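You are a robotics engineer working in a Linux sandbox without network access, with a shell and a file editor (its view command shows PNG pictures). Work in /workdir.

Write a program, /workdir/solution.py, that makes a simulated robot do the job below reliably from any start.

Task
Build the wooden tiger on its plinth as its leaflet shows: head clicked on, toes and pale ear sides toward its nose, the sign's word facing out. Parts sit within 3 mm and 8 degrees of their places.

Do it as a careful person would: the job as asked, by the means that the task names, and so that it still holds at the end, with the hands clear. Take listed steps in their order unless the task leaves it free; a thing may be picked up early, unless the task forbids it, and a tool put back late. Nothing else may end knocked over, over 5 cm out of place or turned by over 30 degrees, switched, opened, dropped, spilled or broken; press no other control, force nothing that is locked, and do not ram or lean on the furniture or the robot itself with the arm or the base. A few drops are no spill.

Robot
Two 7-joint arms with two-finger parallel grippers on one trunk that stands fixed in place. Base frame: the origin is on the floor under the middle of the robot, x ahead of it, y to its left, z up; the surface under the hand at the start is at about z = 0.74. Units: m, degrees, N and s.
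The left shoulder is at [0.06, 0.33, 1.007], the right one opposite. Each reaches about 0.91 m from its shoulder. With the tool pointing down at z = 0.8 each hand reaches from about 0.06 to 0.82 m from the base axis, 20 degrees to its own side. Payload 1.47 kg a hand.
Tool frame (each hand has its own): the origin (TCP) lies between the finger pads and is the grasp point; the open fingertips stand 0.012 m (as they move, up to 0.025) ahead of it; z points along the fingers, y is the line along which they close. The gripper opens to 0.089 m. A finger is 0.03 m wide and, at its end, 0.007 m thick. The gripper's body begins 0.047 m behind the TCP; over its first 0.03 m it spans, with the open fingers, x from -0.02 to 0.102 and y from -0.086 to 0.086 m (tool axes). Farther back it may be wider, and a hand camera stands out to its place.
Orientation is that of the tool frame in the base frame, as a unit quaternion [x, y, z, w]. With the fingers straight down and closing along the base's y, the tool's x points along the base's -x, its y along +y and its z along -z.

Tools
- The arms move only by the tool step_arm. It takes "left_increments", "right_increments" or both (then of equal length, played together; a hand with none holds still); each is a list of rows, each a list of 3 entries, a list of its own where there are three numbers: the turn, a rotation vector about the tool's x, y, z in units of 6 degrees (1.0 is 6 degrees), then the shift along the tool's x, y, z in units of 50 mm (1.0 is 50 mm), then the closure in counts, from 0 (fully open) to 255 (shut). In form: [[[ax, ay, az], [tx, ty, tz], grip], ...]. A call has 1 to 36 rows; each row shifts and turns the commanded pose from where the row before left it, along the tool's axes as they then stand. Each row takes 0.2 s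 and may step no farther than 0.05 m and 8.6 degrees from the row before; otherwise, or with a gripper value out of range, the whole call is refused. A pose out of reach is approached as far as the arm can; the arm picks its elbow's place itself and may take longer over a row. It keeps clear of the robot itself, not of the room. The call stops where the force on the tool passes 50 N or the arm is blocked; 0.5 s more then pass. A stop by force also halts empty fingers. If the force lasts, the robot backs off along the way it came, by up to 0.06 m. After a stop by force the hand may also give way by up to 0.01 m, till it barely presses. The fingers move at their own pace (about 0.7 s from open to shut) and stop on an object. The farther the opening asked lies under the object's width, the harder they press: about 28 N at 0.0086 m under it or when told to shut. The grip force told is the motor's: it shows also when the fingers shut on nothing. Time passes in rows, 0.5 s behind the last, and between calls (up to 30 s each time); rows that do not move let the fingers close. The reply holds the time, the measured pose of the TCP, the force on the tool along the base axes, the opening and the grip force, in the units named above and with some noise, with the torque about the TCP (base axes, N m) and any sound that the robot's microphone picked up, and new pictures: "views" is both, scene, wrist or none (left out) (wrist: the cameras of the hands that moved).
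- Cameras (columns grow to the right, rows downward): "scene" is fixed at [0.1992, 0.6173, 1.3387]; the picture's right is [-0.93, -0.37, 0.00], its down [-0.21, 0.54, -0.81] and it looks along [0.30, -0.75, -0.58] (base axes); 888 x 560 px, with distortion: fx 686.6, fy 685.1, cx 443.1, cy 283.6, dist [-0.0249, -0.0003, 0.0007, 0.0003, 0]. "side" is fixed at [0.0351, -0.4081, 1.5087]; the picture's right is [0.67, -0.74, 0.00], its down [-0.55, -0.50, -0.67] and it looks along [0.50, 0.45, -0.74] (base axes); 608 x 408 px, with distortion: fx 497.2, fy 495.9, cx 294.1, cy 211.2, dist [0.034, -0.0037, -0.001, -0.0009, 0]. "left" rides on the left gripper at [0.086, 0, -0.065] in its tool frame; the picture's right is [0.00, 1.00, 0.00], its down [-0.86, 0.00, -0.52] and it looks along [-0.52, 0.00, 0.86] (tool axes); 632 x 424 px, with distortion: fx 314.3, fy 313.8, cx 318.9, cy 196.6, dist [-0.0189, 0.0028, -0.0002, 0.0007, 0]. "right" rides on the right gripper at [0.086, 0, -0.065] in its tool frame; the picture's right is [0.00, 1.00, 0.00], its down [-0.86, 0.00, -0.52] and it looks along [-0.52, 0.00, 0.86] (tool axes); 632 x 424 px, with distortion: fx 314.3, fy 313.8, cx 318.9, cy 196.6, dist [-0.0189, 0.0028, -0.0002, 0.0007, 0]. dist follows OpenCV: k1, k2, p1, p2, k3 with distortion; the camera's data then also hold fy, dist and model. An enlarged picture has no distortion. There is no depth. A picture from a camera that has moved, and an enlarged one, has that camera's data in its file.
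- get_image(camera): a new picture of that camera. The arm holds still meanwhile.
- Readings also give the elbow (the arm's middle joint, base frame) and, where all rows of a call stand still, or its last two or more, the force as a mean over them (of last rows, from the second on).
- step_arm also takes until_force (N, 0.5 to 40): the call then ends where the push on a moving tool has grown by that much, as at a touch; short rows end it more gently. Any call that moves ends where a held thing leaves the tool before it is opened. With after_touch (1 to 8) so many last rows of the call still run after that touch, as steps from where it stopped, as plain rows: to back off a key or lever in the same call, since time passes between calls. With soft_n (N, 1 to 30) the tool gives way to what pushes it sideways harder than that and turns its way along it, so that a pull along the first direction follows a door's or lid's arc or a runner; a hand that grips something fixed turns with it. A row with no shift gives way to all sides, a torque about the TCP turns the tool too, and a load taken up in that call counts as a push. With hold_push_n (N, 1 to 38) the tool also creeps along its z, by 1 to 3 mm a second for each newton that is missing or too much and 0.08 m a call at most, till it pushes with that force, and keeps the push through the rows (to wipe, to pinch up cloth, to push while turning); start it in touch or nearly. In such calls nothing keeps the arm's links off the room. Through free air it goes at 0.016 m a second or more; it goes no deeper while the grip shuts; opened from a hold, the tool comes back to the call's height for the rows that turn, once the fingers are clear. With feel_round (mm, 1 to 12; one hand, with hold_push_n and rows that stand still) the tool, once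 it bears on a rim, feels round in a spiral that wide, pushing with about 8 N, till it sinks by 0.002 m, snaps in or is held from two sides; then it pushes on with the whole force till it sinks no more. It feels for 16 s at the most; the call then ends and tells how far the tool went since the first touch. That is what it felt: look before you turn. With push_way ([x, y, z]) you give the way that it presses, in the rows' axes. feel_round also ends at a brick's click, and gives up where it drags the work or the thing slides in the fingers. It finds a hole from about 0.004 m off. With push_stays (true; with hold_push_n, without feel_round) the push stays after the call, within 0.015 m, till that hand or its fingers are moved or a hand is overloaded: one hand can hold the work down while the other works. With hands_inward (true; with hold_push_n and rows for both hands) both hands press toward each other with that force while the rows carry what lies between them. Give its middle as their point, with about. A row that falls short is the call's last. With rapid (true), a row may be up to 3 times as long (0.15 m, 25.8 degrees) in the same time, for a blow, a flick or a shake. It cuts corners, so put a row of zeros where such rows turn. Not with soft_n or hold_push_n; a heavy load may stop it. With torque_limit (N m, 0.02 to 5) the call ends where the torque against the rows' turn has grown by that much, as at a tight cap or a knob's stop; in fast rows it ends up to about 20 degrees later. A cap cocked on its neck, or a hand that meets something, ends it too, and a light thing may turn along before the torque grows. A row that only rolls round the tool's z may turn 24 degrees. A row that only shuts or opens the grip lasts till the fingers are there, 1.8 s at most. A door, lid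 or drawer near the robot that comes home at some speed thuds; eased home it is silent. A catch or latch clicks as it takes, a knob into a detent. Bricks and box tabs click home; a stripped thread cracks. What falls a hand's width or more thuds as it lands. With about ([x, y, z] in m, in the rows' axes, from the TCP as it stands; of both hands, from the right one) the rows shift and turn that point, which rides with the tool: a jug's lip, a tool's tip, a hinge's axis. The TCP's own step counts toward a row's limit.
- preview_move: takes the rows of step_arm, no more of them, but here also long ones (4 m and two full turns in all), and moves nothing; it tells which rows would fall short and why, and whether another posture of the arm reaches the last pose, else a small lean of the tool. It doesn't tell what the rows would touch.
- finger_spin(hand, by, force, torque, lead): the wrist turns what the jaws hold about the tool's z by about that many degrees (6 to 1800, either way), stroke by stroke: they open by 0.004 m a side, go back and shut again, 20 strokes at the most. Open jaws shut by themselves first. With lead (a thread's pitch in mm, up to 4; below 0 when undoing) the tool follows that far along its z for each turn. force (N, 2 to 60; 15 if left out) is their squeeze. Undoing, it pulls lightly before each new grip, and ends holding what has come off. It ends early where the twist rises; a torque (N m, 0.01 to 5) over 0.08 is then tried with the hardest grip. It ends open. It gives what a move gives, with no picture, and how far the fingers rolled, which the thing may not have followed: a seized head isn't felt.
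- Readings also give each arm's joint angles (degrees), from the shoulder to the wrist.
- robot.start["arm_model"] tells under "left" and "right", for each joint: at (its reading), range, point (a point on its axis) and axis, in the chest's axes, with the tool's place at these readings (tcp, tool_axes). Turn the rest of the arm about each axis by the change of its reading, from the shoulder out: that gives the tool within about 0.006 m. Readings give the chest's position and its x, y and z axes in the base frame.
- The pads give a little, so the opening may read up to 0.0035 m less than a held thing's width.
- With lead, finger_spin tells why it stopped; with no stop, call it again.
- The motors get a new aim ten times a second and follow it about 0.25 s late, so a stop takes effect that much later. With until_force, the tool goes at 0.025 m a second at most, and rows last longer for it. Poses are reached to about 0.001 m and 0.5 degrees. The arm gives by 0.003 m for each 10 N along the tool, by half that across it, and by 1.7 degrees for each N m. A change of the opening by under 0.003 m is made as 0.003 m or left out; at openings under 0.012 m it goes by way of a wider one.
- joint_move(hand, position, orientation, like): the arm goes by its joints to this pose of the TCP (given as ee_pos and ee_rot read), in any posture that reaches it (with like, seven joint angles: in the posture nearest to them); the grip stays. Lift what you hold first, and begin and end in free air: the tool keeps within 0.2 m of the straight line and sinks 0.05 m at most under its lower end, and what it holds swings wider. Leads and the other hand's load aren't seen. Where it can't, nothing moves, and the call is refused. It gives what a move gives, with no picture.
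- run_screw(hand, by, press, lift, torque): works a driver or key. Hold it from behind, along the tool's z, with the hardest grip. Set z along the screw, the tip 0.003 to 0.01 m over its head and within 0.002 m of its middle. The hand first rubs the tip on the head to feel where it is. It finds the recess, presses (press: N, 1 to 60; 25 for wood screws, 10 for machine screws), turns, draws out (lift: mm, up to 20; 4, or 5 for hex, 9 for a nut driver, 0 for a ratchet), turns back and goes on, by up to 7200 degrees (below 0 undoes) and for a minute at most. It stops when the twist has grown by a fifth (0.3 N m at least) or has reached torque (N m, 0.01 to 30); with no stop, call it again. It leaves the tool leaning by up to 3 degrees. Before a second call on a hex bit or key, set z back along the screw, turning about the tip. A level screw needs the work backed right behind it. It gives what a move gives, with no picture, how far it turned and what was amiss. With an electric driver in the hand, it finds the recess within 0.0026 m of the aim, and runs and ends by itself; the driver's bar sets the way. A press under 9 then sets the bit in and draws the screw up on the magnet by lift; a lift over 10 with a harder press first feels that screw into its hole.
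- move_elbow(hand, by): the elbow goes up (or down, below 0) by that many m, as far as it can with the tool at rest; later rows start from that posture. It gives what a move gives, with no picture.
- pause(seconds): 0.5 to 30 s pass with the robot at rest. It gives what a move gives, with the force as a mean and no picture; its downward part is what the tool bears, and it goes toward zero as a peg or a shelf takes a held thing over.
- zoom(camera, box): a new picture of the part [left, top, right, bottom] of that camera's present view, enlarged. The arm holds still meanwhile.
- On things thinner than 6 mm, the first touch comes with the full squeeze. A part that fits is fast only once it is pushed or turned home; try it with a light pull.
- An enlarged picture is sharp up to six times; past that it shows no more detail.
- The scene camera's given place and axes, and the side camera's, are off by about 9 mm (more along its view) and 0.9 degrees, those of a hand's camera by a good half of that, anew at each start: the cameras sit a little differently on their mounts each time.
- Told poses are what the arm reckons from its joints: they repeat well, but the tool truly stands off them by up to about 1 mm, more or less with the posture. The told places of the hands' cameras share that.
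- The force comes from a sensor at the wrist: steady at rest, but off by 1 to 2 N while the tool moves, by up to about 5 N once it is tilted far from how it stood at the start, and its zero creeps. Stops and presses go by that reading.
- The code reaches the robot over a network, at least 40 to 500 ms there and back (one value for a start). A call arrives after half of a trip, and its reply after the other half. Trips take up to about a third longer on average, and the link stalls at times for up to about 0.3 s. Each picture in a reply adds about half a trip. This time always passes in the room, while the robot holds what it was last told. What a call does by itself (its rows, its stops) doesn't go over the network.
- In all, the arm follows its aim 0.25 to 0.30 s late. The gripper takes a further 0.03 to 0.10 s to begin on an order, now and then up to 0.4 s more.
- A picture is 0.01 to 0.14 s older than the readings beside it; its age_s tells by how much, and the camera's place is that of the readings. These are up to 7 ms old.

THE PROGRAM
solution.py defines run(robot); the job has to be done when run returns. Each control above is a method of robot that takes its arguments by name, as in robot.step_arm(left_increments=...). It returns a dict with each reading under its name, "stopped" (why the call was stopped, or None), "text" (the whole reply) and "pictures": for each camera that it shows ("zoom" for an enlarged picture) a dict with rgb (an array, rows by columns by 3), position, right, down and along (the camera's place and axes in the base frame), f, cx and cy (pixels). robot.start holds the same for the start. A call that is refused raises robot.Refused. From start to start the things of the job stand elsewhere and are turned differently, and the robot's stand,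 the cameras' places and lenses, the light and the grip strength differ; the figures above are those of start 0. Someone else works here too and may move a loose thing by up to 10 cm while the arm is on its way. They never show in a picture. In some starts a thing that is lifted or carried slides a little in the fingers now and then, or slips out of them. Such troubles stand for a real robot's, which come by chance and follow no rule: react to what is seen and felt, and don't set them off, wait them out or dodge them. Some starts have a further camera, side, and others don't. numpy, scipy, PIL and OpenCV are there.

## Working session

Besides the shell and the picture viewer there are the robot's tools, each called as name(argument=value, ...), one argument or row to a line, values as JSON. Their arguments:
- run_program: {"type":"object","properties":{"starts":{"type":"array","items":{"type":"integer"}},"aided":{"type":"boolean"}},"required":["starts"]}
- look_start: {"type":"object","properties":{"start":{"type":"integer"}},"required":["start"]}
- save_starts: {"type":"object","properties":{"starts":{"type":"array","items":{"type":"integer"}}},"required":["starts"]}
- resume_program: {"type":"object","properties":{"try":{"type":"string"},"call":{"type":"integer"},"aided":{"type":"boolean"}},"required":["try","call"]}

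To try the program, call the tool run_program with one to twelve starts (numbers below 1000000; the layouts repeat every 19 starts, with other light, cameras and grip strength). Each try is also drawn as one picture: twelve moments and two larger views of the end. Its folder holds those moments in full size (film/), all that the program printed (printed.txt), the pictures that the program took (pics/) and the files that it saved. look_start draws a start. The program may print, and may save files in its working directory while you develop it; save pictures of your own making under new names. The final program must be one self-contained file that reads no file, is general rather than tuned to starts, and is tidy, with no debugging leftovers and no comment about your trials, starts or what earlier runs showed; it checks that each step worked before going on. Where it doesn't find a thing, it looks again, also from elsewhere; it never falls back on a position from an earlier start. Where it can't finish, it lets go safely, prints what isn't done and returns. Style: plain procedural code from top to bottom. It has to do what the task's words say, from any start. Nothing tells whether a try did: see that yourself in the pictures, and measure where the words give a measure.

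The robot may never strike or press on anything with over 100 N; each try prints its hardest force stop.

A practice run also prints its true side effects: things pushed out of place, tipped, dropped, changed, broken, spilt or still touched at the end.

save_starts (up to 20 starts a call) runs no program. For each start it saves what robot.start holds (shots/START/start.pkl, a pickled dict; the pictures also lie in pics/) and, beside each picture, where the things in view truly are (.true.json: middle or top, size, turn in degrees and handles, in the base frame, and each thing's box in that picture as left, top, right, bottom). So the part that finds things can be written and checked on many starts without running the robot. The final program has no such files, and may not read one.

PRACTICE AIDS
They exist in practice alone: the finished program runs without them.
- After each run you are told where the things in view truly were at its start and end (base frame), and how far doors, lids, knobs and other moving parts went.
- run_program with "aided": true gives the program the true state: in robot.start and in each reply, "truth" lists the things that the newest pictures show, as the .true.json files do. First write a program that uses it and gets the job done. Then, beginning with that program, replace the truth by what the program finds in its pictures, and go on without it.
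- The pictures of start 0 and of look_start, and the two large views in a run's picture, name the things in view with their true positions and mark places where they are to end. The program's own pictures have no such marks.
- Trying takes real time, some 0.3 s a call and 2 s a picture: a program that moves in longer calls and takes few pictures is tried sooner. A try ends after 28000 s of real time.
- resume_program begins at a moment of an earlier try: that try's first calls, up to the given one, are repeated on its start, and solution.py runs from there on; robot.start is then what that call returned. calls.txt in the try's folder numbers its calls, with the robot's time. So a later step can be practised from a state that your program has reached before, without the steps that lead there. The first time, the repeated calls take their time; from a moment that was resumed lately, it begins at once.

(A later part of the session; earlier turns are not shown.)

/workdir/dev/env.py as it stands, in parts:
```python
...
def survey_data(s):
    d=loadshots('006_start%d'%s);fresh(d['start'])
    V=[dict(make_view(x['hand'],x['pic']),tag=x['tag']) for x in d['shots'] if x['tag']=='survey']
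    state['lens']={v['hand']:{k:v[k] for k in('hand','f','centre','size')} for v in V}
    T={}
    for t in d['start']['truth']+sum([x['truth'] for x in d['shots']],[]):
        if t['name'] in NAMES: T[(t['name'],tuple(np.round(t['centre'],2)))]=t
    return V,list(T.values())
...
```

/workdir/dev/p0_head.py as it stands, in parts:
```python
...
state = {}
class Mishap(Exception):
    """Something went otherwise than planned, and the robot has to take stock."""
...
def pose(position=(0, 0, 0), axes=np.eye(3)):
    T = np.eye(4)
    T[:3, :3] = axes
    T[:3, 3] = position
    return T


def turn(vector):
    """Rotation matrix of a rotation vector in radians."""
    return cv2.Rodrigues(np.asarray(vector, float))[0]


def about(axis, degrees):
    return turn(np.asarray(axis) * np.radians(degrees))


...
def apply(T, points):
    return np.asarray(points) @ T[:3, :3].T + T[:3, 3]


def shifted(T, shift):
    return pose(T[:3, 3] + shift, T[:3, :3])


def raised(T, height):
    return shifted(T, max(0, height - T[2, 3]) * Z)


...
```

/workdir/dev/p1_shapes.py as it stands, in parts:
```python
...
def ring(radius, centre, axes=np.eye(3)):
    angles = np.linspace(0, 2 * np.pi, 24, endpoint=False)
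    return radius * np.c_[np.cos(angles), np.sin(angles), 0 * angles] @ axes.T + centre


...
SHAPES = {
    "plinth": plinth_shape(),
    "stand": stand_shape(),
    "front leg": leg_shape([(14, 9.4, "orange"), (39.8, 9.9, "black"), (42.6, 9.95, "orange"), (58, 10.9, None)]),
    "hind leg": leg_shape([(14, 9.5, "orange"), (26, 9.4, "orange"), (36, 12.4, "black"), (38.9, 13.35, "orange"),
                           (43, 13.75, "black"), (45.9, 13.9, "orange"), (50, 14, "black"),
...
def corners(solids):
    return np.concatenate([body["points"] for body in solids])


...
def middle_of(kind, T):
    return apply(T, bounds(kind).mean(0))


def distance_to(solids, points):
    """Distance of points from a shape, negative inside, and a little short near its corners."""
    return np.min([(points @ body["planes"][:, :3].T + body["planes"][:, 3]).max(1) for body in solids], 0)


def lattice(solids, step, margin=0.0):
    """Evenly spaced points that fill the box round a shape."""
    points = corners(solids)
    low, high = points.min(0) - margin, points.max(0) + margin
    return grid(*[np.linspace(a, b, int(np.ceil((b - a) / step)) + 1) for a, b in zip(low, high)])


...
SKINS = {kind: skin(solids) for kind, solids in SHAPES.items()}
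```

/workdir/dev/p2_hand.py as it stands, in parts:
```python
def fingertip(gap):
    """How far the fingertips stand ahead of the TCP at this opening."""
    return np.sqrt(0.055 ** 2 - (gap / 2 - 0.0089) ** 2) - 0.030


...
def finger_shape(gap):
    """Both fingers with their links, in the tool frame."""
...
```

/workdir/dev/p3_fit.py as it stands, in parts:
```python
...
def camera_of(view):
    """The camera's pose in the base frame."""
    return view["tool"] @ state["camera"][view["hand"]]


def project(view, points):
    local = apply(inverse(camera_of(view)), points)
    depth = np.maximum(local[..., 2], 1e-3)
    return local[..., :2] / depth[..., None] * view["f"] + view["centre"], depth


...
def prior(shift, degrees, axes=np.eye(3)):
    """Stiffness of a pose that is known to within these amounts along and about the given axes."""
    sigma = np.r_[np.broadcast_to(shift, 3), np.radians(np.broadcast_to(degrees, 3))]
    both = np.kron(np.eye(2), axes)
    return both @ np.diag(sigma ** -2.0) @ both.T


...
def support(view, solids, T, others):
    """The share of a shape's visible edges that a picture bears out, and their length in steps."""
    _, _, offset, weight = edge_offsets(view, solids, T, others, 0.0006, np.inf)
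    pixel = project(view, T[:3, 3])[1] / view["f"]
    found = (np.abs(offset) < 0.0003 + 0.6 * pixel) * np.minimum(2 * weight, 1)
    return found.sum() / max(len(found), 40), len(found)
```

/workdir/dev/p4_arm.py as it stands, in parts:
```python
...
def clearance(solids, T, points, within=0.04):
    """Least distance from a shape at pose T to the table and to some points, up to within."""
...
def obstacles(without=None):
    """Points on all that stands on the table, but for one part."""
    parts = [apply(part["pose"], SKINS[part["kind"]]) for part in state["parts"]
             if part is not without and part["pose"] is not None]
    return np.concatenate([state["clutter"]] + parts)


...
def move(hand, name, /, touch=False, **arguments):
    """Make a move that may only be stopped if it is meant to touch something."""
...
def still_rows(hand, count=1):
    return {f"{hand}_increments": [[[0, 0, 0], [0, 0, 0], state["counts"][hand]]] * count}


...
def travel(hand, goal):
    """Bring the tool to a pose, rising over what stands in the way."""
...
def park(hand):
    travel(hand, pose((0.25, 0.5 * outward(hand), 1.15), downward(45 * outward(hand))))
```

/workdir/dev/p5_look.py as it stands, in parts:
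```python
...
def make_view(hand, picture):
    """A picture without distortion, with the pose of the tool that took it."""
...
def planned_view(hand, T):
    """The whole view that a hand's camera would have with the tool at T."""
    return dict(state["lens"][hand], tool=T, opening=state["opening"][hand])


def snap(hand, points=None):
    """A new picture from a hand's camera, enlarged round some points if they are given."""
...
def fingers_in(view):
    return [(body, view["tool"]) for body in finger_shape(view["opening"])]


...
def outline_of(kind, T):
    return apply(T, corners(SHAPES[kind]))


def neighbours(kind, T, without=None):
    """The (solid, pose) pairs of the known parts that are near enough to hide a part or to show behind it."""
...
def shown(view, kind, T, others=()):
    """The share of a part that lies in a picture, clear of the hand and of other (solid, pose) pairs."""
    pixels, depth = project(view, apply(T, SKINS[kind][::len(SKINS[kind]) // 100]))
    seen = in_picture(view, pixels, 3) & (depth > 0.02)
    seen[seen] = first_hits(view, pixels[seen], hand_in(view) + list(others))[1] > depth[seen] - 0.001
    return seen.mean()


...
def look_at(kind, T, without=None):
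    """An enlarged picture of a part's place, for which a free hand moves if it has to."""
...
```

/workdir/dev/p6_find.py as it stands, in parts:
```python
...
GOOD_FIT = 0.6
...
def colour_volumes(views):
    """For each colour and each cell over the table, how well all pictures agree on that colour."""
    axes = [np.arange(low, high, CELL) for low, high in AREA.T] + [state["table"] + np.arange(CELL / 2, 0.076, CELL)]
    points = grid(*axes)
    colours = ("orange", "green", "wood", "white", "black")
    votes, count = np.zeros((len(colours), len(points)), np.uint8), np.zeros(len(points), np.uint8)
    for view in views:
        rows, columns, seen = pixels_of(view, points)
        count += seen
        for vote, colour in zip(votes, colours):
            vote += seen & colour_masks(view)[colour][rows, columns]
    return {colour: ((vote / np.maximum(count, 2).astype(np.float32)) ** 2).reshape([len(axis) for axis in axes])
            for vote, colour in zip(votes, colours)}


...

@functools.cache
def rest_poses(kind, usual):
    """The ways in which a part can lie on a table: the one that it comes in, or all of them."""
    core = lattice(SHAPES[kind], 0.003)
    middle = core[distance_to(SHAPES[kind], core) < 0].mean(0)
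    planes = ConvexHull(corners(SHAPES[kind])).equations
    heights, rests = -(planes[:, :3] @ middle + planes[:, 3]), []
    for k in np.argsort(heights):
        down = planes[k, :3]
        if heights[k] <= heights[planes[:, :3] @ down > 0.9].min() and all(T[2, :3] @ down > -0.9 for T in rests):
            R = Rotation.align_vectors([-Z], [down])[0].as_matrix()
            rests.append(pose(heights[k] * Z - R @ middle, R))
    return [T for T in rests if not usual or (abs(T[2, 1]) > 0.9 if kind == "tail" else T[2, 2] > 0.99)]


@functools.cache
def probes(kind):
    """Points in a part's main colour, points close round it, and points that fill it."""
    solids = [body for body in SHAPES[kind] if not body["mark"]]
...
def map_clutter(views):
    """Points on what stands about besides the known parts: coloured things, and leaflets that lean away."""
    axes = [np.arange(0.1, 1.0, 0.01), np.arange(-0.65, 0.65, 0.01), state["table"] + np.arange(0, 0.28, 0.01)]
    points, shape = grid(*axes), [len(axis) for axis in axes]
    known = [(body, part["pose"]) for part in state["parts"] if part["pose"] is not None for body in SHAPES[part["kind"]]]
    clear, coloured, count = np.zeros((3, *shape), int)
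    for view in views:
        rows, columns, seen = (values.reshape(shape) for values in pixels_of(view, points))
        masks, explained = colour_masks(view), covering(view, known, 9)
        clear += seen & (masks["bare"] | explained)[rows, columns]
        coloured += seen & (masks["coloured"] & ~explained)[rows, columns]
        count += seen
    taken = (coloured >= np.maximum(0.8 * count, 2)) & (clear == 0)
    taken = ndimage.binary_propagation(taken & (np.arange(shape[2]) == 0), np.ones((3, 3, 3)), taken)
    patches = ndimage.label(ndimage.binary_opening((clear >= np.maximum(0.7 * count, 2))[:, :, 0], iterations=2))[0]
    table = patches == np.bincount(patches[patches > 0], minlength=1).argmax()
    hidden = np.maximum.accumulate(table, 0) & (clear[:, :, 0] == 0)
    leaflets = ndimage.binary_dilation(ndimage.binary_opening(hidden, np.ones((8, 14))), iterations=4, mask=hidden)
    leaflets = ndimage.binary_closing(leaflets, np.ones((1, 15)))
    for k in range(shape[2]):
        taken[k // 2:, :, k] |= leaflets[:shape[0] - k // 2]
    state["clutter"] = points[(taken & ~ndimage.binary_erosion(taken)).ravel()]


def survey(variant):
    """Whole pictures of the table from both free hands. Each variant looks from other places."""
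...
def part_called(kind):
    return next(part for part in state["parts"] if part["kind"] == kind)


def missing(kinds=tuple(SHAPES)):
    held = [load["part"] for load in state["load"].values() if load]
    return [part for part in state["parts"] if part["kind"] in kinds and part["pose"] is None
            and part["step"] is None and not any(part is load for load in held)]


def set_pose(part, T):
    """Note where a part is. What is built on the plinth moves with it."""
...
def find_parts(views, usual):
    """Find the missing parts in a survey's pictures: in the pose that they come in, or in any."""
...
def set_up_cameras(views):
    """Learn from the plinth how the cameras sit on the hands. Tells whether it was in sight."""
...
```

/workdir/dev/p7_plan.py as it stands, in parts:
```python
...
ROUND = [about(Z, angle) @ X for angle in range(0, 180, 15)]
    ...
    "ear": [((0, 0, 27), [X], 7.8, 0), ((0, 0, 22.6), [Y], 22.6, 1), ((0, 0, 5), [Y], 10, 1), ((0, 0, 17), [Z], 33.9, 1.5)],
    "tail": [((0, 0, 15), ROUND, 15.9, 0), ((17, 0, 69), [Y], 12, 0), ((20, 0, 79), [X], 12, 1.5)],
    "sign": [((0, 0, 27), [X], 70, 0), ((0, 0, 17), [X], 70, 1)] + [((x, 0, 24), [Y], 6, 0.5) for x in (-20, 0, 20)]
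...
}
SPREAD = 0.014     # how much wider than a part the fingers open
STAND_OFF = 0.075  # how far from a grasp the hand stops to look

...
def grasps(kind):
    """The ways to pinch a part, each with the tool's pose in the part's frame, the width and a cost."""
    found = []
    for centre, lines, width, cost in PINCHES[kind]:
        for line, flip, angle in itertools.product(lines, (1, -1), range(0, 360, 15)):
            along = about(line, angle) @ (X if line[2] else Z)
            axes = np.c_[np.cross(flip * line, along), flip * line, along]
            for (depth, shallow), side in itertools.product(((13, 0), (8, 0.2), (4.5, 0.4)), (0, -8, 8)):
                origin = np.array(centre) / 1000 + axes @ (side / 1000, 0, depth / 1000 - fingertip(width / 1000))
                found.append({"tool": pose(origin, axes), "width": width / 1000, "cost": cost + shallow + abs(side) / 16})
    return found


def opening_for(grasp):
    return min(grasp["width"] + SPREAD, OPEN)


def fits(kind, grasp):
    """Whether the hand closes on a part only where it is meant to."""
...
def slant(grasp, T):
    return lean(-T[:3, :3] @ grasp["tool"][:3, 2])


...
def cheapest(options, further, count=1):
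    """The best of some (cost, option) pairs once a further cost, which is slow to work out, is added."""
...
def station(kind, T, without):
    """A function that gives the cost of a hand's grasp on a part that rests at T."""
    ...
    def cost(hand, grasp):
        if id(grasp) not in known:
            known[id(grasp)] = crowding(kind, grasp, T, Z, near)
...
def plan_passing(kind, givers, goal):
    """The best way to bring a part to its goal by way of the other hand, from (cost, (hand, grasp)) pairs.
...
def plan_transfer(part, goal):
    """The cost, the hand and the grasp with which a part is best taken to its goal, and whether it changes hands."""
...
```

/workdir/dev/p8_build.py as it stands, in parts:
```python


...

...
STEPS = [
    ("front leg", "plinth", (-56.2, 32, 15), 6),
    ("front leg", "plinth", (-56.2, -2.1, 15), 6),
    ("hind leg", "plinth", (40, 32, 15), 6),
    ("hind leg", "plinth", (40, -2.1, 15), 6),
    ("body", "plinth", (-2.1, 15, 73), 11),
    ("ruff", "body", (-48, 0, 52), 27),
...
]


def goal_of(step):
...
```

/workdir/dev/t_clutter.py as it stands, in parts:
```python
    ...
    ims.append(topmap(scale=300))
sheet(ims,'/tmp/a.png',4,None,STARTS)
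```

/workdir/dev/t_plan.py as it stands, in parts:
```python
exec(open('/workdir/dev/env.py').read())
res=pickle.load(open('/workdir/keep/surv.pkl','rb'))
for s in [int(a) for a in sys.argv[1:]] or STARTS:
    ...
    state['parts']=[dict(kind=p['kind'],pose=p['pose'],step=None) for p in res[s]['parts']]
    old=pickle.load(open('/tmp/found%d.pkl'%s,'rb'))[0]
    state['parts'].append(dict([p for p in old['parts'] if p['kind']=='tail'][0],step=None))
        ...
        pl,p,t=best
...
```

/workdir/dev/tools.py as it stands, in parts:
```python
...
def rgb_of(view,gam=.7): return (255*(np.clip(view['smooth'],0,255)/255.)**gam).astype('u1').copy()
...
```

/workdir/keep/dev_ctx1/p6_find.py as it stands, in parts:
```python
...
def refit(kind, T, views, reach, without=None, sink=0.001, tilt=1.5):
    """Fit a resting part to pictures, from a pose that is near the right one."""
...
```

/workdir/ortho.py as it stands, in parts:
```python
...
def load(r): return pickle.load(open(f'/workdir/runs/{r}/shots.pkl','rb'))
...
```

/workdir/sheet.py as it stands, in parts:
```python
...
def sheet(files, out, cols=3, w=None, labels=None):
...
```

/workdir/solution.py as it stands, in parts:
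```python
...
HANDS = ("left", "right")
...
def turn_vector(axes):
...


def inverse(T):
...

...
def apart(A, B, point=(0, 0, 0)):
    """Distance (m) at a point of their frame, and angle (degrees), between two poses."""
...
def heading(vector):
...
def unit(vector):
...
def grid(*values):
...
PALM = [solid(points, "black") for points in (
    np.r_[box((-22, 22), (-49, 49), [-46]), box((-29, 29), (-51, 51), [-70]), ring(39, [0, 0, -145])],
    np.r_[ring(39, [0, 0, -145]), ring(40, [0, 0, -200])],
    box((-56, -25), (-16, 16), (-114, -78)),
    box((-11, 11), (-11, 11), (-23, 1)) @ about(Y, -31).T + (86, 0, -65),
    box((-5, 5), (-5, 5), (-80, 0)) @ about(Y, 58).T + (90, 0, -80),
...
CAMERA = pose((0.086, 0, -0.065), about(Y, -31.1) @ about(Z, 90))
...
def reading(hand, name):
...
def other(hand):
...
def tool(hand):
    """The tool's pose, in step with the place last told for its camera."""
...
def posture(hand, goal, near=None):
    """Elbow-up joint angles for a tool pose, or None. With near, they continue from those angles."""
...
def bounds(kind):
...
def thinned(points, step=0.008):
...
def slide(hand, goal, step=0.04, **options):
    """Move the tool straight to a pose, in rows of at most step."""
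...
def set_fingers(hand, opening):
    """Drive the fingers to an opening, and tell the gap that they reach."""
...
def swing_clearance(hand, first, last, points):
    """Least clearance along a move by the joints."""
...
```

```bash
cd /workdir; python - <<'EOF'
def sub(f,a,b,n=1):
    s=open(f).read(); assert a in s,(f,a); open(f,'w').write(s.replace(a,b) if n==0 else s.replace(a,b,n))
sub('dev/p7_plan.py','''    found = []
    for centre, lines''','''    found, downs = [], np.array([-T[2, :3] for T in rest_poses(kind, False)])
    for centre, lines''')
sub('dev/p7_plan.py','''            for (depth, shallow), side in''','''            down = downs[(downs @ along).argmax()]
            if down @ along > 0.988:
                axes = turn(np.cross(along, down)) @ axes
            for (depth, shallow), side in''')
EOF
export OMP_NUM_THREADS=1 OPENBLAS_NUM_THREADS=1; (timeout 500 python dev/t_plan.py 0 1 2 3 4 5 > /tmp/o1 2>&1 &  timeout 500 python dev/t_plan.py 7 9 10 13 14 17 > /tmp/o2 2>&1; wait); cat /tmp/o1 /tmp/o2; python - <<'EOF'
exec(open('/workdir/dev/env.py').read())
for k in SHAPES: print(k,[np.round(-T[2,:3],2).tolist() for T in rest_poses(k,False)])
EOF
```

```text
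0 14s fr:0.0l fr:0.2r hi:0.0l hi:0.0l bo:0.4l ru:1.3l he:0.1l ea:1.9r ea:2.1l/14 ta:5.1r*(2s) si:4.8r/14
1 22s fr:0.0l fr:0.1r hi:0.0l hi:1.1l(3s) bo:0.4l ru:1.8l he:0.0l ea:0.3l ea:0.3r ta:6.8r*(2s) si:3.3r/14
2 7s fr:0.0l fr:0.1l hi:0.0l hi:0.0l bo:0.4l ru:1.4r he:0.1l ea:0.5l ea:1.2r/15 ta:NONE si:3.4l/14
3 7s fr:0.0l fr:0.0l hi:0.0l hi:0.0l bo:0.4l ru:1.5l he:0.7r ea:0.3r ea:0.4r ta:5.5l*(2s) si:3.6l/15
4 17s fr:0.5l(2s) fr:0.6r(2s) hi:0.0l hi:0.1r bo:0.4l ru:1.3l he:0.1r ea:0.2r ea:0.4l ta:9.4r*(3s) si:3.3r/14
5 29s fr:0.0r fr:1.6l/15(7s) hi:0.1l hi:0.1r bo:0.4l ru:NONE he:0.1r ea:0.3l ea:0.3r ta:6.6l*(2s) si:3.3r/14
7 8s fr:0.0l fr:0.0l hi:0.0l hi:0.1l bo:0.4l ru:1.5l he:0.0r ea:0.3l ea:0.6l ta:NONE si:3.7r/14
9 8s fr:0.0l fr:0.0l hi:0.0l hi:0.1r bo:0.4l ru:1.3r he:0.0r ea:0.2r ea:0.3r ta:7.8r*(3s) si:3.4l/14
10 8s fr:0.0l fr:0.0r hi:0.0l hi:0.0l bo:0.4l ru:1.3r he:0.2r ea:1.0r ea:1.1l ta:4.9r* si:4.3l/15
13 11s fr:0.0l fr:0.1l hi:0.0l hi:0.6l bo:0.4l ru:1.2r he:0.0l ea:0.2r ea:0.3r ta:6.5r*(3s) si:3.4l/15
14 12s fr:0.0l fr:0.0l hi:0.0l hi:0.2r bo:0.4l ru:1.8l he:0.1l ea:1.5l ea:2.3l/14 ta:5.6r*(3s) si:3.3r/14
17 9s fr:0.0l fr:0.0l hi:0.0l hi:0.1r bo:0.4l ru:1.2r he:0.0l ea:0.2r ea:1.7l/14 ta:7.3r* si:3.8l/14
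plinth [[0.0, -0.0, 1.0], [-0.0, -0.0, -1.0], [-0.0, -0.9, 0.43], [0.0, 0.9, 0.43], [-0.9, -0.0, 0.43], [0.9, -0.0, 0.43]]
stand [[0.0, -0.0, 1.0], [-0.0, -0.0, -1.0], [-0.0, -1.0, -0.0], [0.0, 1.0, -0.0], [1.0, -0.0, -0.0], [-1.0, -0.0, -0.0]]
front leg [[0.0, 1.0, 0.02], [-0.0, -1.0, 0.02], [1.0, -0.0, 0.02], [-0.96, -0.0, 0.29], [-0.0, -0.71, -0.71], [0.0, 0.71, -0.71], [-0.0, -0.0, -1.0], [0.71, -0.0, -0.71], [-0.71, -0.0, -0.71], [0.0, -0.0, 1.0]]
hind leg [[0.0, 1.0, -0.04], [-0.0, -1.0, -0.04], [1.0, -0.0, -0.04], [-0.97, -0.0, 0.26], [0.0, 0.71, -0.71], [-0.0, -0.71, -0.71], [-0.0, -0.0, -1.0], [0.71, -0.0, -0.71], [-0.71, -0.0, -0.71], [0.0, -0.0, 1.0]]
body [[-0.0, -0.0, -1.0], [0.0, 1.0, -0.0], [-0.0, -1.0, -0.0], [0.25, -0.0, 0.97], [-1.0, -0.0, -0.0], [1.0, -0.0, -0.0]]
ruff [[-0.0, -0.0, -1.0], [0.0, -0.0, 1.0], [-0.4, -0.52, -0.76], [0.65, -0.09, -0.76], [0.52, 0.4, -0.76], [0.09, 0.65, -0.76], [0.25, -0.6, -0.76], [-0.6, 0.25, -0.76], [0.52, 0.4, 0.76], [-0.4, 0.52, 0.76], [0.6, -0.25, 0.76], [0.09, 0.65, 0.76], [-0.52, -0.4, 0.76], [-0.65, 0.09, 0.76], [-0.09, -0.65, 0.76], [-0.38, -0.92, -0.0], [-0.38, 0.92, -0.0], [0.99, -0.13, -0.0], [0.79, -0.61, 0.0], [0.38, 0.92, 0.0], [0.92, 0.38, -0.0], [-0.79, -0.61, 0.0], [0.13, -0.99, -0.0], [-0.92, 0.38, -0.0], [-0.99, -0.13, -0.0]]
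head [[-0.0, -0.0, -1.0], [-0.0, -0.0, 1.0], [1.0, -0.0, -0.0], [-0.0, -1.0, -0.0], [0.0, 1.0, -0.0]]
ear [[1.0, -0.0, 0.0], [-1.0, -0.0, -0.0], [-0.0, -0.95, -0.3], [0.0, 0.95, -0.3], [-0.71, -0.0, -0.71], [0.71, -0.0, -0.71], [0.0, 0.71, -0.71], [-0.0, -0.71, -0.71], [-0.0, -0.0, -1.0]]
tail [[-0.2, 0.98, 0.09], [-0.2, -0.98, 0.09], [0.0, -0.0, 1.0], [-0.0, -0.0, -1.0]]
sign [[0.0, 1.0, -0.0], [-0.0, -1.0, -0.0], [-0.0, -0.71, -0.71], [0.0, 0.71, -0.71], [0.0, -0.0, 1.0], [-0.0, -0.0, -1.0], [-1.0, -0.0, -0.0], [1.0, -0.0, -0.0], [0.71, -0.0, -0.71], [-0.71, -0.0, -0.71]]
```

```bash
cd /workdir; python - <<'EOF'
f='dev/p6_find.py'
s=open(f).read()
a=s.index('@functools.cache\ndef rest_poses');b=s.index('@functools.cache\ndef probes')
s=s[:a]+'''@functools.cache
def rest_poses(kind, usual):
    """The ways in which a part can lie firmly on a table: the one that it comes in, or all of them."""
    core = lattice(SHAPES[kind], 0.003)
    middle = core[distance_to(SHAPES[kind], core) < 0].mean(0)
    points, rests = corners(SHAPES[kind]) - middle, []
    tipped = ring(np.sin(0.33), [0, 0, -np.cos(0.33)])
    for *down, offset in sorted(ConvexHull(points).equations.tolist(), key=lambda plane: -plane[3]):
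        if all(T[2, :3] @ down > -0.9 for T in rests):
            R = Rotation.align_vectors([-Z], [down])[0].as_matrix()
            if (points @ R.T @ tipped.T).max(0).min() > -offset:
                rests.append(pose(-offset * Z - R @ middle, R))
    if usual:
        return [T for T in rests if (abs(T[2, 1]) > 0.9 if kind == "tail" else T[2, 2] > 0.99)]
    return [T for T in rests if kind not in ("plinth", "stand", "ruff") or T[2, 2] > 0.99]


'''+s[b:]
open(f,'w').write(s)
exec(open('/workdir/dev/env.py').read())
for k in SHAPES: print(k,[np.round(-T[2,:3],2).tolist() for T in rest_poses(k,False)])
res=pickle.load(open('/workdir/keep/surv.pkl','rb'));ims=[]
for s,k in ((2,'tail'),(7,'tail'),(5,'ruff'),(4,'tail')):
    V,T=survey_data(s);state['camera']=res[s]['camera'];state['table']=res[s]['table']
    state['parts']=[dict(kind=p['kind'],pose=p['pose'],step=None) for p in res[s]['parts']]
    old=pickle.load(open('/tmp/found%d.pkl'%s,'rb'))[0]
    tail=dict([p for p in old['parts'] if p['kind']=='tail'][0],step=None);state['parts'].append(tail)
    map_clutter(V);P=part_called(k)['pose'];m=middle_of(k,P)
    v=max(V,key=lambda v:shown(v,k,P)/project(v,m)[1]*(camera_of(v)[2,3]-m[2])**3/np.linalg.norm(camera_of(v)[:3,3]-m)**3)
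    im=cv2.resize(rgb_of(v),None,fx=3,fy=3);c=state['clutter'];c=c[np.linalg.norm(c-m,axis=1)<.09]
    for p,z in zip(project(v,c)[0],c[:,2]): cv2.circle(im,tuple((p*3).astype(int)),2,(255,0,0) if z<.755 else (0,0,255),-1)
    for p in project(v,apply(P,SKINS[k][::9]))[0]: cv2.circle(im,tuple((p*3).astype(int)),1,(0,255,0),-1)
    u=(project(v,m)[0]*3).astype(int);im=np.pad(im,((200,200),(200,200),(0,0)))
    ims.append(im[u[1]:u[1]+400,u[0]:u[0]+400])
sheet(ims,'/tmp/a.png',4)
EOF
```

```text
plinth [[-0.0, -0.0, -1.0]]
stand [[-0.0, -0.0, -1.0]]
front leg [[0.0, 1.0, 0.02], [-0.0, -1.0, 0.02], [1.0, -0.0, 0.02], [-0.96, -0.0, 0.29], [-0.0, -0.0, -1.0]]
hind leg [[0.0, 1.0, -0.04], [-0.0, -1.0, -0.04], [1.0, -0.0, -0.04], [0.87, 0.5, 0.05], [0.87, -0.5, 0.05], [-0.97, -0.0, 0.26], [-0.0, -0.0, -1.0]]
body [[-0.0, -0.0, -1.0], [-0.0, -1.0, -0.0], [0.0, 1.0, -0.0], [0.25, -0.0, 0.97], [-1.0, -0.0, -0.0], [1.0, -0.0, -0.0]]
ruff [[-0.0, -0.0, -1.0]]
head [[-0.0, -0.0, -1.0], [-0.0, -0.0, 1.0], [1.0, -0.0, -0.0], [0.0, 1.0, -0.0], [-0.0, -1.0, -0.0]]
ear [[1.0, -0.0, 0.0], [-1.0, -0.0, -0.0], [0.0, 0.95, -0.3], [-0.0, -0.95, -0.3]]
tail [[-0.2, -0.98, 0.09], [-0.2, 0.98, 0.09], [0.95, -0.07, -0.32]]
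sign [[0.0, 1.0, -0.0], [-0.0, -1.0, -0.0], [0.0, -0.0, 1.0]]
```

View /tmp/a.png

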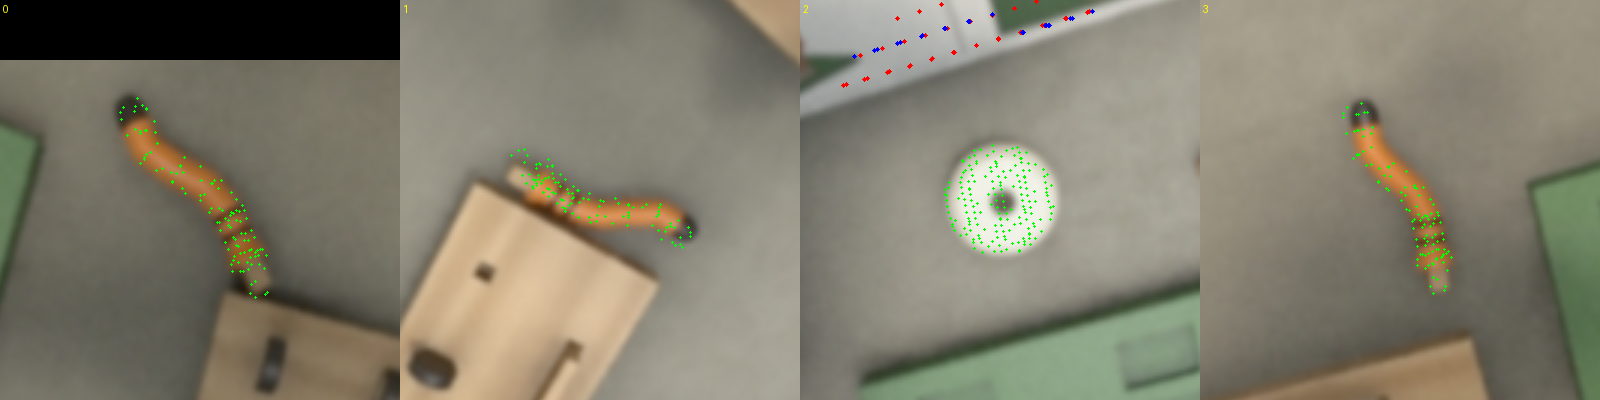

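```bash
cd /workdir; python - <<'EOF'
def sub(f,a,b,n=1):
    s=open(f).read(); assert a in s,(f,a); open(f,'w').write(s.replace(a,b) if n==0 else s.replace(a,b,n))
f='dev/p7_plan.py'
sub(f,'''    "tail": [((0, 0, 15), ROUND, 15.9, 0), ((17, 0, 69), [Y], 12, 0), ((20, 0, 79), [X], 12, 1.5)],''',
'''    "tail": [((0, 0, 15), [X], 15.9, 0), ((2.2, 0, 34.5), [about(Y, 13) @ X], 15.6, 1), ((17, 0, 69), [Y], 12, 0),
             ((20, 0, 81), [X], 12, 1.5), ((0, 0, 15), [Y], 15.9, 1)],''')
sub(f,'down @ along > 0.988','down @ along > 0.97')
sub(f,'''SPREAD = 0.014     # how much wider than a part the fingers open
''','')
sub(f,'''            for (depth, shallow), side in itertools.product(((13, 0), (8, 0.2), (4.5, 0.4)), (0, -8, 8)):
                origin = np.array(centre) / 1000 + axes @ (side / 1000, 0, depth / 1000 - fingertip(width / 1000))
                found.append({"tool": pose(origin, axes), "width": width / 1000, "cost": cost + shallow + abs(side) / 16})''',
'''            for depth, side, spread in itertools.product((13, 8, 4.5), (0, -8, 8), (14, 7)):
                origin = np.array(centre) / 1000 + axes @ (side / 1000, 0, depth / 1000 - fingertip(width / 1000))
                found.append({"tool": pose(origin, axes), "width": width / 1000, "opening": min((width + spread) / 1000, OPEN),
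                              "cost": cost + (13 - depth) / 22 + abs(side) / 16 + (14 - spread) / 7})''')
sub(f,'''def opening_for(grasp):
    return min(grasp["width"] + SPREAD, OPEN)


''','')
sub(f,'opening_for(grasp)','grasp["opening"]',0)
sub(f,'the width and a cost."""','the width, the opening and a cost."""')
f='dev/p6_find.py'
s=open(f).read()
a=s.index('    taken = (coloured >=');b=s.index('    patches = ndimage.label(ndimage.binary_opening((clear')
s=s[:a]+s[b:]
s=s.replace('''    for k in range(shape[2]):
        taken[k // 2:''','''    taken = (coloured >= np.maximum(0.8 * count, 2)) & (clear == 0) & ~ndimage.binary_dilation(leaflets, iterations=2)[:, :, None]
    taken = ndimage.binary_propagation(taken & (np.arange(shape[2]) == 0), np.ones((3, 3, 3)), taken)
    for k in range(shape[2]):
        taken[k // 2:''')
open(f,'w').write(s)
sub('dev/t_plan.py',"state['camera']=res[s]['camera']","state['camera']=res[s]['camera'];state['table']=res[s]['table']")
sub('dev/t_plan.py',"    map_clutter(V)","    p=state['parts'][-1];p['pose']=refit('tail',p['pose'],sorted(V,key=lambda v:shown(v,'tail',p['pose'])/project(v,p['pose'][:3,3])[1])[-3:],.005,p)[0]\n    map_clutter(V)")
EOF
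export OMP_NUM_THREADS=1 OPENBLAS_NUM_THREADS=1; (timeout 500 python dev/t_plan.py 0 1 2 3 4 5 > /tmp/o1 2>&1 &  timeout 500 python dev/t_plan.py 7 9 10 13 14 17 > /tmp/o2 2>&1; wait); cat /tmp/o1 /tmp/o2
```

```text
0 17s fr:0.0l fr:0.2r hi:0.0l hi:0.0l bo:0.4l ru:1.3l he:0.1l ea:1.9r(2s) ea:2.1l/14 ta:5.0r* si:4.8r/14(3s)
1 23s fr:0.0l fr:0.1r hi:0.0l hi:1.1l(3s) bo:0.4l ru:1.2l he:0.0l ea:0.3l ea:0.3r ta:6.2r*(2s) si:3.3r/14
2 10s fr:0.0l fr:0.1l hi:0.0l hi:0.0l bo:0.4l ru:1.3r he:0.1l ea:0.5l ea:1.2r/15 ta:7.0r* si:3.4l/14
3 9s fr:0.0l fr:0.0l hi:0.0l hi:0.0l bo:0.4l ru:1.2r he:0.7r ea:0.2r ea:0.3r ta:5.7l*(2s) si:3.6l/15
4 18s fr:0.5l(3s) fr:0.6r(2s) hi:0.0l hi:0.1r bo:0.4l ru:1.3l he:0.1r ea:0.2r ea:0.3r ta:NONE si:3.3r/14
5 37s fr:0.0r fr:1.6l/15(10s) hi:0.1l hi:0.1r bo:0.4l ru:3.2l(2s) he:0.1r ea:0.3l ea:0.3r ta:6.4l*(2s) si:3.3r/14
7 9s fr:0.0l fr:0.0l hi:0.0l hi:0.1l bo:0.4l ru:1.5l he:0.0r ea:0.2r ea:0.3r ta:NONE si:3.7r/14(2s)
9 7s fr:0.0l fr:0.0l hi:0.0l hi:0.1r bo:0.4l ru:1.2r he:0.0r ea:0.2r ea:0.3r ta:NONE si:3.4l/14
10 10s fr:0.0l fr:0.0r hi:0.0l hi:0.0l bo:0.4l ru:1.3r he:0.2r ea:1.1r ea:1.1l ta:4.8r* si:3.4l/15
13 12s fr:0.0l fr:0.1l hi:0.0l hi:0.6l bo:0.4l ru:1.2r he:0.0l ea:0.2r ea:0.3r ta:6.4r*(3s) si:3.4l/15
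14 12s fr:0.0l fr:0.0l hi:0.0l hi:0.2r bo:0.4l ru:1.8l he:0.1l ea:0.3l ea:1.1l ta:5.6r*(3s) si:3.3r/14
17 8s fr:0.0l fr:0.0l hi:0.0l hi:0.1r bo:0.4l ru:1.2r he:0.0l ea:0.2r ea:0.3r ta:6.2r* si:3.8l/14
```

```bash
cd /workdir; cat > /tmp/t.py <<'EOF'
exec(open('/workdir/dev/env.py').read())
res=pickle.load(open('/workdir/keep/surv.pkl','rb'))
for s in (4,7,9):
    V,T=survey_data(s);state['camera']=res[s]['camera'];state['table']=res[s]['table']
    state['parts']=[dict(kind=p['kind'],pose=p['pose'],step=None) for p in res[s]['parts']]
    old=pickle.load(open('/tmp/found%d.pkl'%s,'rb'))[0]
    tail=p=dict([p for p in old['parts'] if p['kind']=='tail'][0],step=None);state['parts'].append(tail)
    p['pose']=refit('tail',p['pose'],sorted(V,key=lambda v:shown(v,'tail',p['pose'])/project(v,p['pose'][:3,3])[1])[-3:],.005,p)[0]
    map_clutter(V)
    print(s,p['pose'][2,:3],(outline_of('tail',p['pose'])[:,2].min()-state['table'])*1e3)
    for i,(kind,*_) in enumerate(STEPS[:9]):
        p=[p for p in state['parts'] if p['kind']==kind and p['step'] is None][0];p['pose'],p['step']=goal_of(i),i
    P=tail['pose'];pts=obstacles(tail)
    for g in grasps('tail'):
        if slant(g,P)<8 and g['cost']<2 and abs(g['cost']%1-.386)<.01 and g['opening']-g['width']>.01:
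            G=P@g['tool']
            print('  ',g['tool'][:3,3]*1e3,round(slant(g,P)),fits('tail',g),np.round([clearance(finger_shape(g['width']),G,pts[:0]),clearance(finger_shape(g['opening']),G,pts),clearance(PALM,G,pts),clearance(PALM,shifted(G,.05*Z),pts)],4)*1e3)
EOF
python /tmp/t.py
```

```text
4 [ 0.21  0.97 -0.09] -0.22418583552308302
   [ 4.07 20.   13.21] 1 True [ 3.1  3.3 14.9  7.7]
   [ 4.07 20.   13.21] 1 True [ 3.1  3.3 14.9  7.7]
7 [ 0.17  0.98 -0.09] -1.5923566511978349
   [ 4.07 20.   13.21] 2 True [ 2.2 -3.5 38.3 40. ]
   [ 4.07 20.   13.21] 2 True [ 2.2 -3.5 38.3 40. ]
9 [ 0.23  0.97 -0.1 ] -1.301816150858115
   [ 4.07 20.   13.21] 2 True [1.9 0.7 4.1 8.1]
   [ 4.07 20.   13.21] 2 True [1.9 0.7 4.1 8.1]
```

```bash
cd /workdir; python - <<'EOF'
def sub(f,a,b,n=1):
    s=open(f).read(); assert a in s,(f,a); open(f,'w').write(s.replace(a,b) if n==0 else s.replace(a,b,n))
sub('dev/p7_plan.py','along = about(line, angle) @ (X if line[2] else Z)','along = about(line, angle) @ unit(np.cross(line, X if line[2] > 0.9 else Z))')
sub('dev/p6_find.py','''        for view in views:
        rows''','''XX''') if 0 else None
sub('dev/p6_find.py','''    hidden = np.maximum.accumulate(table, 0)''','''    state["bare"] = points.reshape(*shape, 3)[:, :, 0][ndimage.binary_erosion(ndimage.binary_fill_holes(table), iterations=6)]
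    hidden = np.maximum.accumulate(table, 0)''')
f='dev/p8_build.py'
s=open(f).read()
s+='''

def built(step):
    return next((part for part in state["parts"] if part["step"] == step), None)


def in_place(step, T):
    distance, angle = apart(T, goal_of(step), bounds(STEPS[step][0]).mean(0))
    return distance < 0.0024 and angle < 6


def look_in_hand(hand, reach):
    """Measure how the held part sits in the fingers, where it may have slid."""
    load = state["load"][hand]
    kind, T = load["part"]["kind"], tool(hand) @ load["held"]
    view = snap(hand, np.r_[outline_of(kind, T), outline_of(kind, shifted(T, -0.004 * Z))])
    others = fingers_in(view) + neighbours(kind, T)
    stiffness = prior((0.002, 0.0005, 0.002), (1.5, 4, 4))
    held = fit(SHAPES[kind], [(view, view["tool"], others)], load["held"], stiffness, reach)
    if support(view, SHAPES[kind], view["tool"] @ held, others)[0] < 0.5:
        raise Mishap(f"the {kind} does not show in the fingers as it should")
    load["held"] = held


def take(hand, part, grasp, way, others=()):
    """Close the fingers on a part, coming at it against the direction way and steering by pictures."""
    kind, views = part["kind"], []
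    set_fingers(hand, grasp["opening"])
    travel(hand, shifted(part["pose"] @ grasp["tool"], way * STAND_OFF))
    for reach in (0.006, 0.002):
        views.append(snap(hand, outline_of(kind, part["pose"])))
        T, share, _ = refit(kind, part["pose"], views, reach, part, 0.003 if others else 0.001, others=others)
        if share < 0.5:
            raise Mishap(f"the {kind} is not where it was")
        part["pose"] = T
        G = T @ grasp["tool"]
        G = shifted(G, max(0, 0.0015 - clearance(finger_shape(grasp["width"]), G, np.zeros((0, 3)))) * Z)
        if len(views) == 1:
            slide(hand, shifted(G, way * 0.045))
        if apart(tool(hand), G)[0] > 0.0008:
            slide(hand, G, 0.005, until_force=7)
    held = inverse(tool(hand)) @ part["pose"]
    held = shifted(held, -(held @ grasp["tool"])[1, 3] * Y)
    gap = set_fingers(hand, 0)
    if abs(gap - grasp["width"]) > 0.004:
        set_fingers(hand, grasp["opening"])
        raise Mishap(f"the fingers did not close on the {kind} as they should")
    state["load"][hand] = {"part": part, "held": held, "width": gap, "opening": grasp["opening"]}
    part["pose"] = None


def let_go(hand, way):
    """Open the fingers and back off along a direction."""
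    load, state["load"][hand] = state["load"][hand], None
    set_fingers(hand, load["opening"])
    slide(hand, shifted(tool(hand), way * STAND_OFF), 0.02)


def present_grasp(hand):
    load = state["load"][hand]
    return {"tool": inverse(load["held"]), "width": load["width"], "opening": load["opening"], "fits": True}


def pick_up(hand, part, grasp):
    park(other(hand))
    take(hand, part, grasp, Z)
    slide(hand, shifted(tool(hand), 0.03 * Z), 0.01)


def pass_over(giver, goal):
    """Pass the held part to the other hand, in a grasp with which it can go to its goal."""
    taker, load = other(giver), state["load"][giver]
    part = load["part"]
    look_in_hand(giver, 0.005)
    plan = plan_passing(part["kind"], [(0, (giver, present_grasp(giver)))], goal)
    if plan is None:
        raise Mishap(f"the {part['kind']} cannot change hands")
    *_, grasp, T = plan
    park(taker)
    travel(giver, T @ inverse(load["held"]))
    look_in_hand(giver, 0.004)
    part["pose"] = tool(giver) @ load["held"]
    try:
        take(taker, part, grasp, -(part["pose"] @ grasp["tool"])[:3, 2],
             [(body, tool(giver)) for body in PALM + finger_shape(load["width"])])
    finally:
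        part["pose"] = None
    let_go(giver, -tool(giver)[:3, 2])


def sighting_place(hand, G, host):
    """A tool pose near G from which the held part hides little of the part that is to take it."""
    kind, points = host["kind"], thinned(obstacles())
    others, near = neighbours(kind, host["pose"], host), posture(hand, G)
    options = []
    for shift in grid((-0.04, 0, 0.04), (-0.08, -0.04, 0, 0.04, 0.08), (0.01, 0.04, 0.07)):
        spot = shifted(G, about(Z, heading(G[:3, 0])) @ shift)
        options.append((3 * np.linalg.norm(shift) - shown(planned_view(hand, spot), kind, host["pose"], others), spot))

    def further(spot):
        angles = posture(hand, spot, near)
        return np.inf if angles is None else 40 * max(0, 0.015 - swing_clearance(hand, angles, angles, points))
    return next((spot for _, spot in cheapest(options, further)), G)


def push_home(hand, step):
    """Lower the held part into its place, feeling round for it if it lands on the rim."""
    kind, _, _, depth = STEPS[step]
    home = goal_of(step) @ inverse(state["load"][hand]["held"])
    down = (-Z @ home[:3, :3]).tolist()
    slide(hand, shifted(home, (depth / 1000 + 0.003) * Z), 0.003)
    slide(hand, shifted(home, -0.004 * Z), 0.001, touch=True, until_force=5)
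    if tool(hand)[2, 3] > home[2, 3] + 0.002 or kind == "head":
        move(hand, "step_arm", touch=True, **still_rows(hand, 5), hold_push_n=28 if kind == "head" else 10,
             feel_round=3, push_way=down)
    return tool(hand)[2, 3] - home[2, 3]


def mount(hand, step):
    """Put the held part in its place, and see that it sits there."""
    kind, host_kind, _, depth = STEPS[step]
    load, host, views = state["load"][hand], part_called(host_kind), []

    def over(height):
        return shifted(goal_of(step), (depth / 1000 + height) * Z) @ inverse(load["held"])
    park(other(hand))
    travel(hand, sighting_place(hand, over(0.02), host))
    for reach in (0.006, 0.002):
        look_in_hand(hand, reach)
        views.insert(0, snap(hand, outline_of(host_kind, host["pose"])))
        T, share, _ = refit(host_kind, host["pose"], views, reach, host, tilt=0.5)
        if share < 0.5:
            raise Mishap(f"the {host_kind} is not where it was")
        set_pose(host, T)
        if len(views) == 1:
            slide(hand, raised(over(0), tool(hand)[2, 3]))
            slide(hand, over(0.01), 0.01)
    short = push_home(hand, step)
    if short > 0.004:
        slide(hand, over(0.02), 0.005)
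        raise Mishap(f"the {kind} did not go in")
    part = load["part"]
    part["pose"] = tool(hand) @ load["held"]
    let_go(hand, Z)
    T, share, _ = refit(kind, part["pose"], [snap(hand, outline_of(kind, part["pose"]))], 0.003, part, 0.002)
    if share < 0.5:
        raise Mishap(f"the {kind} did not stay in its place")
    part["step"] = step
    set_pose(part, T)


def fetch(step):
    """Pick up the part for a step. Gives the hand that holds it."""
    kind, goal = STEPS[step][0], goal_of(step)
    plans = [(plan, part) for part in state["parts"] if part["kind"] == kind and part["step"] is None
             and part["pose"] is not None and (plan := plan_transfer(part, goal))]
    if not plans:
        raise Mishap(f"there is no way to take up the {kind}")
    (_, hand, grasp, _), part = min(plans, key=lambda pair: pair[0][0])
    pick_up(hand, part, grasp)
    return hand


def do_step(step):
    kind, goal = STEPS[step][0], goal_of(step)
    hand = next((hand for hand in HANDS if state["load"][hand]), None) or fetch(step)
    grasp = present_grasp(hand)
    if slant(grasp, goal) > 50 or station(kind, goal, None)(hand, grasp) == np.inf:
        pass_over(hand, goal)
        hand = other(hand)
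    mount(hand, step)


def confirm(part):
    """Look whether a part is still where it was, and forget its place if not."""
    view = look_at(part["kind"], part["pose"], part)
    if view is not None:
        T, share, _ = refit(part["kind"], part["pose"], [view], 0.005, part)
        if share < GOOD_FIT:
            part["step"] = None
        set_pose(part, T if share >= GOOD_FIT else None)


def take_stock():
    """Find out where every part is."""
    for hand in HANDS:
        if tool(hand)[2, 3] < 1.0:
            slide(hand, raised(tool(hand), 1.0))
    for part in state["parts"]:
        if part["pose"] is not None and part["step"] is None:
            confirm(part)
    for variant in range(3):
        if missing():
            views = survey(variant)
            fresh = not state["calibrated"]
            state["calibrated"] = state["calibrated"] or set_up_cameras(views)
            if state["calibrated"]:
                find_parts(views, usual=fresh)


def begin(robot):
    start = robot.start
    state.update(
        robot=robot, readings=dict(start), table=0.74, clutter=np.zeros((0, 3)), calibrated=False,
        chest=pose(start["chest position"], np.transpose(start["chest axes"])),
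        arm={hand: {key: np.array(value, float) for key, value in start["arm_model"][hand].items()} for hand in HANDS},
        camera=dict.fromkeys(HANDS, CAMERA), offset=dict.fromkeys(HANDS, np.eye(4)), opening=dict.fromkeys(HANDS, OPEN),
        counts=dict.fromkeys(HANDS, 0), load=dict.fromkeys(HANDS),
        parts=[{"kind": kind, "pose": None, "step": None} for kind in ["plinth", "stand"] + [step[0] for step in STEPS]])
    state["lens"] = {hand: make_view(hand, start["pictures"][hand]) for hand in HANDS}


def run(robot):
    begin(robot)
    unsure, mishaps = True, 0
    while mishaps < 3 and (steps := [step for step in range(len(STEPS)) if not built(step)]):
        try:
            if unsure:
                take_stock()
                unsure = False
            else:
                do_step(steps[0])
        except Mishap as what:
            print(f"{what}.")
            unsure, mishaps = True, mishaps + 1
'''
open(f,'w').write(s)
EOF
cat > dev/log.py <<'EOF'


# ======== practice logging only
import pickle, time, copy, traceback
LOG = dict(events=[], views=[], lines=[], calls=0, t0=time.time())
def note(*a):
    LOG["lines"].append("[%d %.0fs] " % (LOG["calls"], state["readings"]["time"]) + " ".join(str(x) for x in a))
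def f1(v, n=1): return "(" + " ".join("%.*f" % (n, x) for x in np.ravel(v)) + ")"
def dd(A, B, kind=None):
    m = bounds(kind).mean(0) if kind else np.zeros(3)
    return f1((apply(B, m) - apply(A, m)) * 1e3) + f1(np.degrees(turn_vector(B[:3, :3] @ A[:3, :3].T)))
def frozen():
    return copy.deepcopy({k: v for k, v in state.items() if k not in ("robot", "readings", "lens", "clutter", "bare")})
def wrapped(name):
    def deco(w):
        orig = globals()[name]
        globals()[name] = lambda *a, **k: w(orig, *a, **k)
    return deco
@wrapped("call")
def _(o, name, **k):
    r = o(name, **k); LOG["calls"] += 1
    if r.get("truth"): LOG["truth"] = r["truth"]
    if name == "step_arm":
        h = "left" if "left_increments" in k else "right"
        opt = {a: b for a, b in k.items() if "incr" not in a}
        if opt or r["stopped"] or r.get("sound"):
            extra = [l for l in r["text"].split("\n") if not l.startswith(("time", "left", "right", "chest", "stopped in"))]
            note("   ", h[0], opt, "pos", f1(tool(h)[:3, 3] * 1e3), "F", f1(reading(h, "ft_force")), "gap", r[h + "_finger_gap"], (r["stopped"] or "")[17:90], extra or "")
    elif r.get("stopped"): note("STOP", name, r["stopped"])
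    return r
@wrapped("make_view")
def _(o, hand, picture):
    v = o(hand, picture); v["n"] = len(LOG["views"])
    LOG["views"].append(dict(hand=hand, pic=dict(picture, rgb=cv2.imencode(".png", picture["rgb"])[1]), state=frozen(), call=LOG["calls"], view=v, truth=LOG.get("truth")))
    return v
@wrapped("refit")
def _(o, kind, T, views, reach, *a, **k):
    r = o(kind, T, views, reach, *a, **k)
    LOG["events"].append(("refit", kind, T, [v["n"] for v in views], reach, r))
    if not LOG.get("quiet"): note("  refit", kind, [v["n"] for v in views], dd(T, r[0], kind), "%.2f %d" % r[1:])
    return r
@wrapped("identify")
def _(o, guesses):
    n, before = len(LOG["events"]), len(missing()); LOG["quiet"] = True
    try: o(guesses)
    finally: LOG["quiet"] = False
    E = LOG["events"][n:]
    if E:
        best = E[-1]; rivals = [e for e in E[:-1] if e[1] != best[1] or apart(e[5][0], best[5][0])[1] > 15 and best[1] != "ruff"]
        rv = max(rivals, key=lambda e: (e[5][1] - .45) * e[5][2]) if rivals else None
        note("identify", best[1], best[3], len(E) - 1, f1(middle_of(best[1], best[5][0]) * 1e3, 0), "yaw %.0f" % heading(best[5][0][:3, 0]), "%.2f %d" % best[5][1:], "rival %s %.2f %d" % (rv[1], *rv[5][1:]) if rv else "", "OK" if len(missing()) < before else "rejected")
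@wrapped("set_up_cameras")
def _(o, views):
    LOG["quiet"] = True; r = o(views); LOG["quiet"] = False
    note("cameras", r, "table %.1f" % (state["table"] * 1e3)); return r
@wrapped("support")
def _(o, *a):
    LOG["support"] = o(*a); return LOG["support"]
@wrapped("look_in_hand")
def _(o, hand, *a):
    L = state["load"][hand]; A = L["held"]
    try: return o(hand, *a)
    finally: note("  in hand", [len(LOG["views"]) - 1], dd(A, L["held"], L["part"]["kind"]), "%.2f %d" % LOG["support"])
@wrapped("take")
def _(o, hand, part, grasp, *a):
    note("take", hand, part["kind"], f1(grasp["tool"][:3, 3] * 1e3, 0), "slant %.0f" % slant(grasp, part["pose"]), "cost %.1f" % grasp["cost"])
    o(hand, part, grasp, *a); note("  gap %.1f of %.1f" % (state["opening"][hand] * 1e3, grasp["width"] * 1e3))
@wrapped("push_home")
def _(o, hand, step):
    home = goal_of(step) @ inverse(state["load"][hand]["held"]); note("push", STEPS[step][0], "home", f1(home[:3, 3] * 1e3))
    r = o(hand, step); note("  pushed", STEPS[step][0], dd(home, tool(hand))); return r
@wrapped("mount")
def _(o, hand, step):
    o(hand, step); G = goal_of(step); p = built(step)
    if p: note("MOUNTED", step, STEPS[step][0], dd(np.eye(4), inverse(G) @ p["pose"], p["kind"]))
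@wrapped("find_way")
def _(o, hand, goal):
    r = o(hand, goal)
    if r[0] < 0.015: note("  tight way", hand, "%.0f" % (r[0] * 1e3))
    return r
_print = print
def print(*a):
    note("PRINT", *a); _print("[%d]" % LOG["calls"], *[str(x)[:110] for x in a])
@wrapped("run")
def _(o, robot):
    try: o(robot)
    except Exception: note(traceback.format_exc()); _print(traceback.format_exc()[-400:])
    finally:
        for v in LOG["views"]: v["tool"] = v.pop("view")["tool"]
        open("log.txt", "w").write("\n".join(LOG["lines"]) + "\n")
        pickle.dump(dict(views=LOG["views"], events=LOG["events"], state=dict(frozen(), clutter=state["clutter"], bare=state.get("bare")), start={k: v for k, v in robot.start.items() if k != "pictures"}), open("log.pkl", "wb"))
        _print("built", sum(p["step"] is not None for p in state["parts"]), "calls", LOG["calls"], "cpu %.0f" % time.process_time())
EOF
cat > mk.sh <<'EOF'
#!/bin/bash
cd /workdir; cat dev/p[0-9]_*.py > solution.py; for f in "$@"; do cat dev/$f.py >> solution.py; done; python -c "import ast;ast.parse(open('solution.py').read())"; wc -l solution.py
EOF
chmod +x mk.sh; ./mk.sh log; export OMP_NUM_THREADS=1 OPENBLAS_NUM_THREADS=1; timeout 500 python dev/t_plan.py 4 7 9
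```

```text
1657 solution.py
4 23s fr:0.5l(4s) fr:0.6r(2s) hi:0.0l hi:0.1r bo:0.4l ru:1.3l he:0.1r ea:0.2r ea:0.3r ta:9.1r*(3s) si:3.3r/14(2s)
7 8s fr:0.0l fr:0.0l hi:0.0l hi:0.1l bo:0.4l ru:1.5l he:0.0r ea:0.2r ea:0.3r ta:NONE si:3.7r/14(2s)
9 8s fr:0.0l fr:0.0l hi:0.0l hi:0.1r bo:0.4l ru:1.2r he:0.0r ea:0.2r ea:0.3r ta:NONE si:3.4l/14
```

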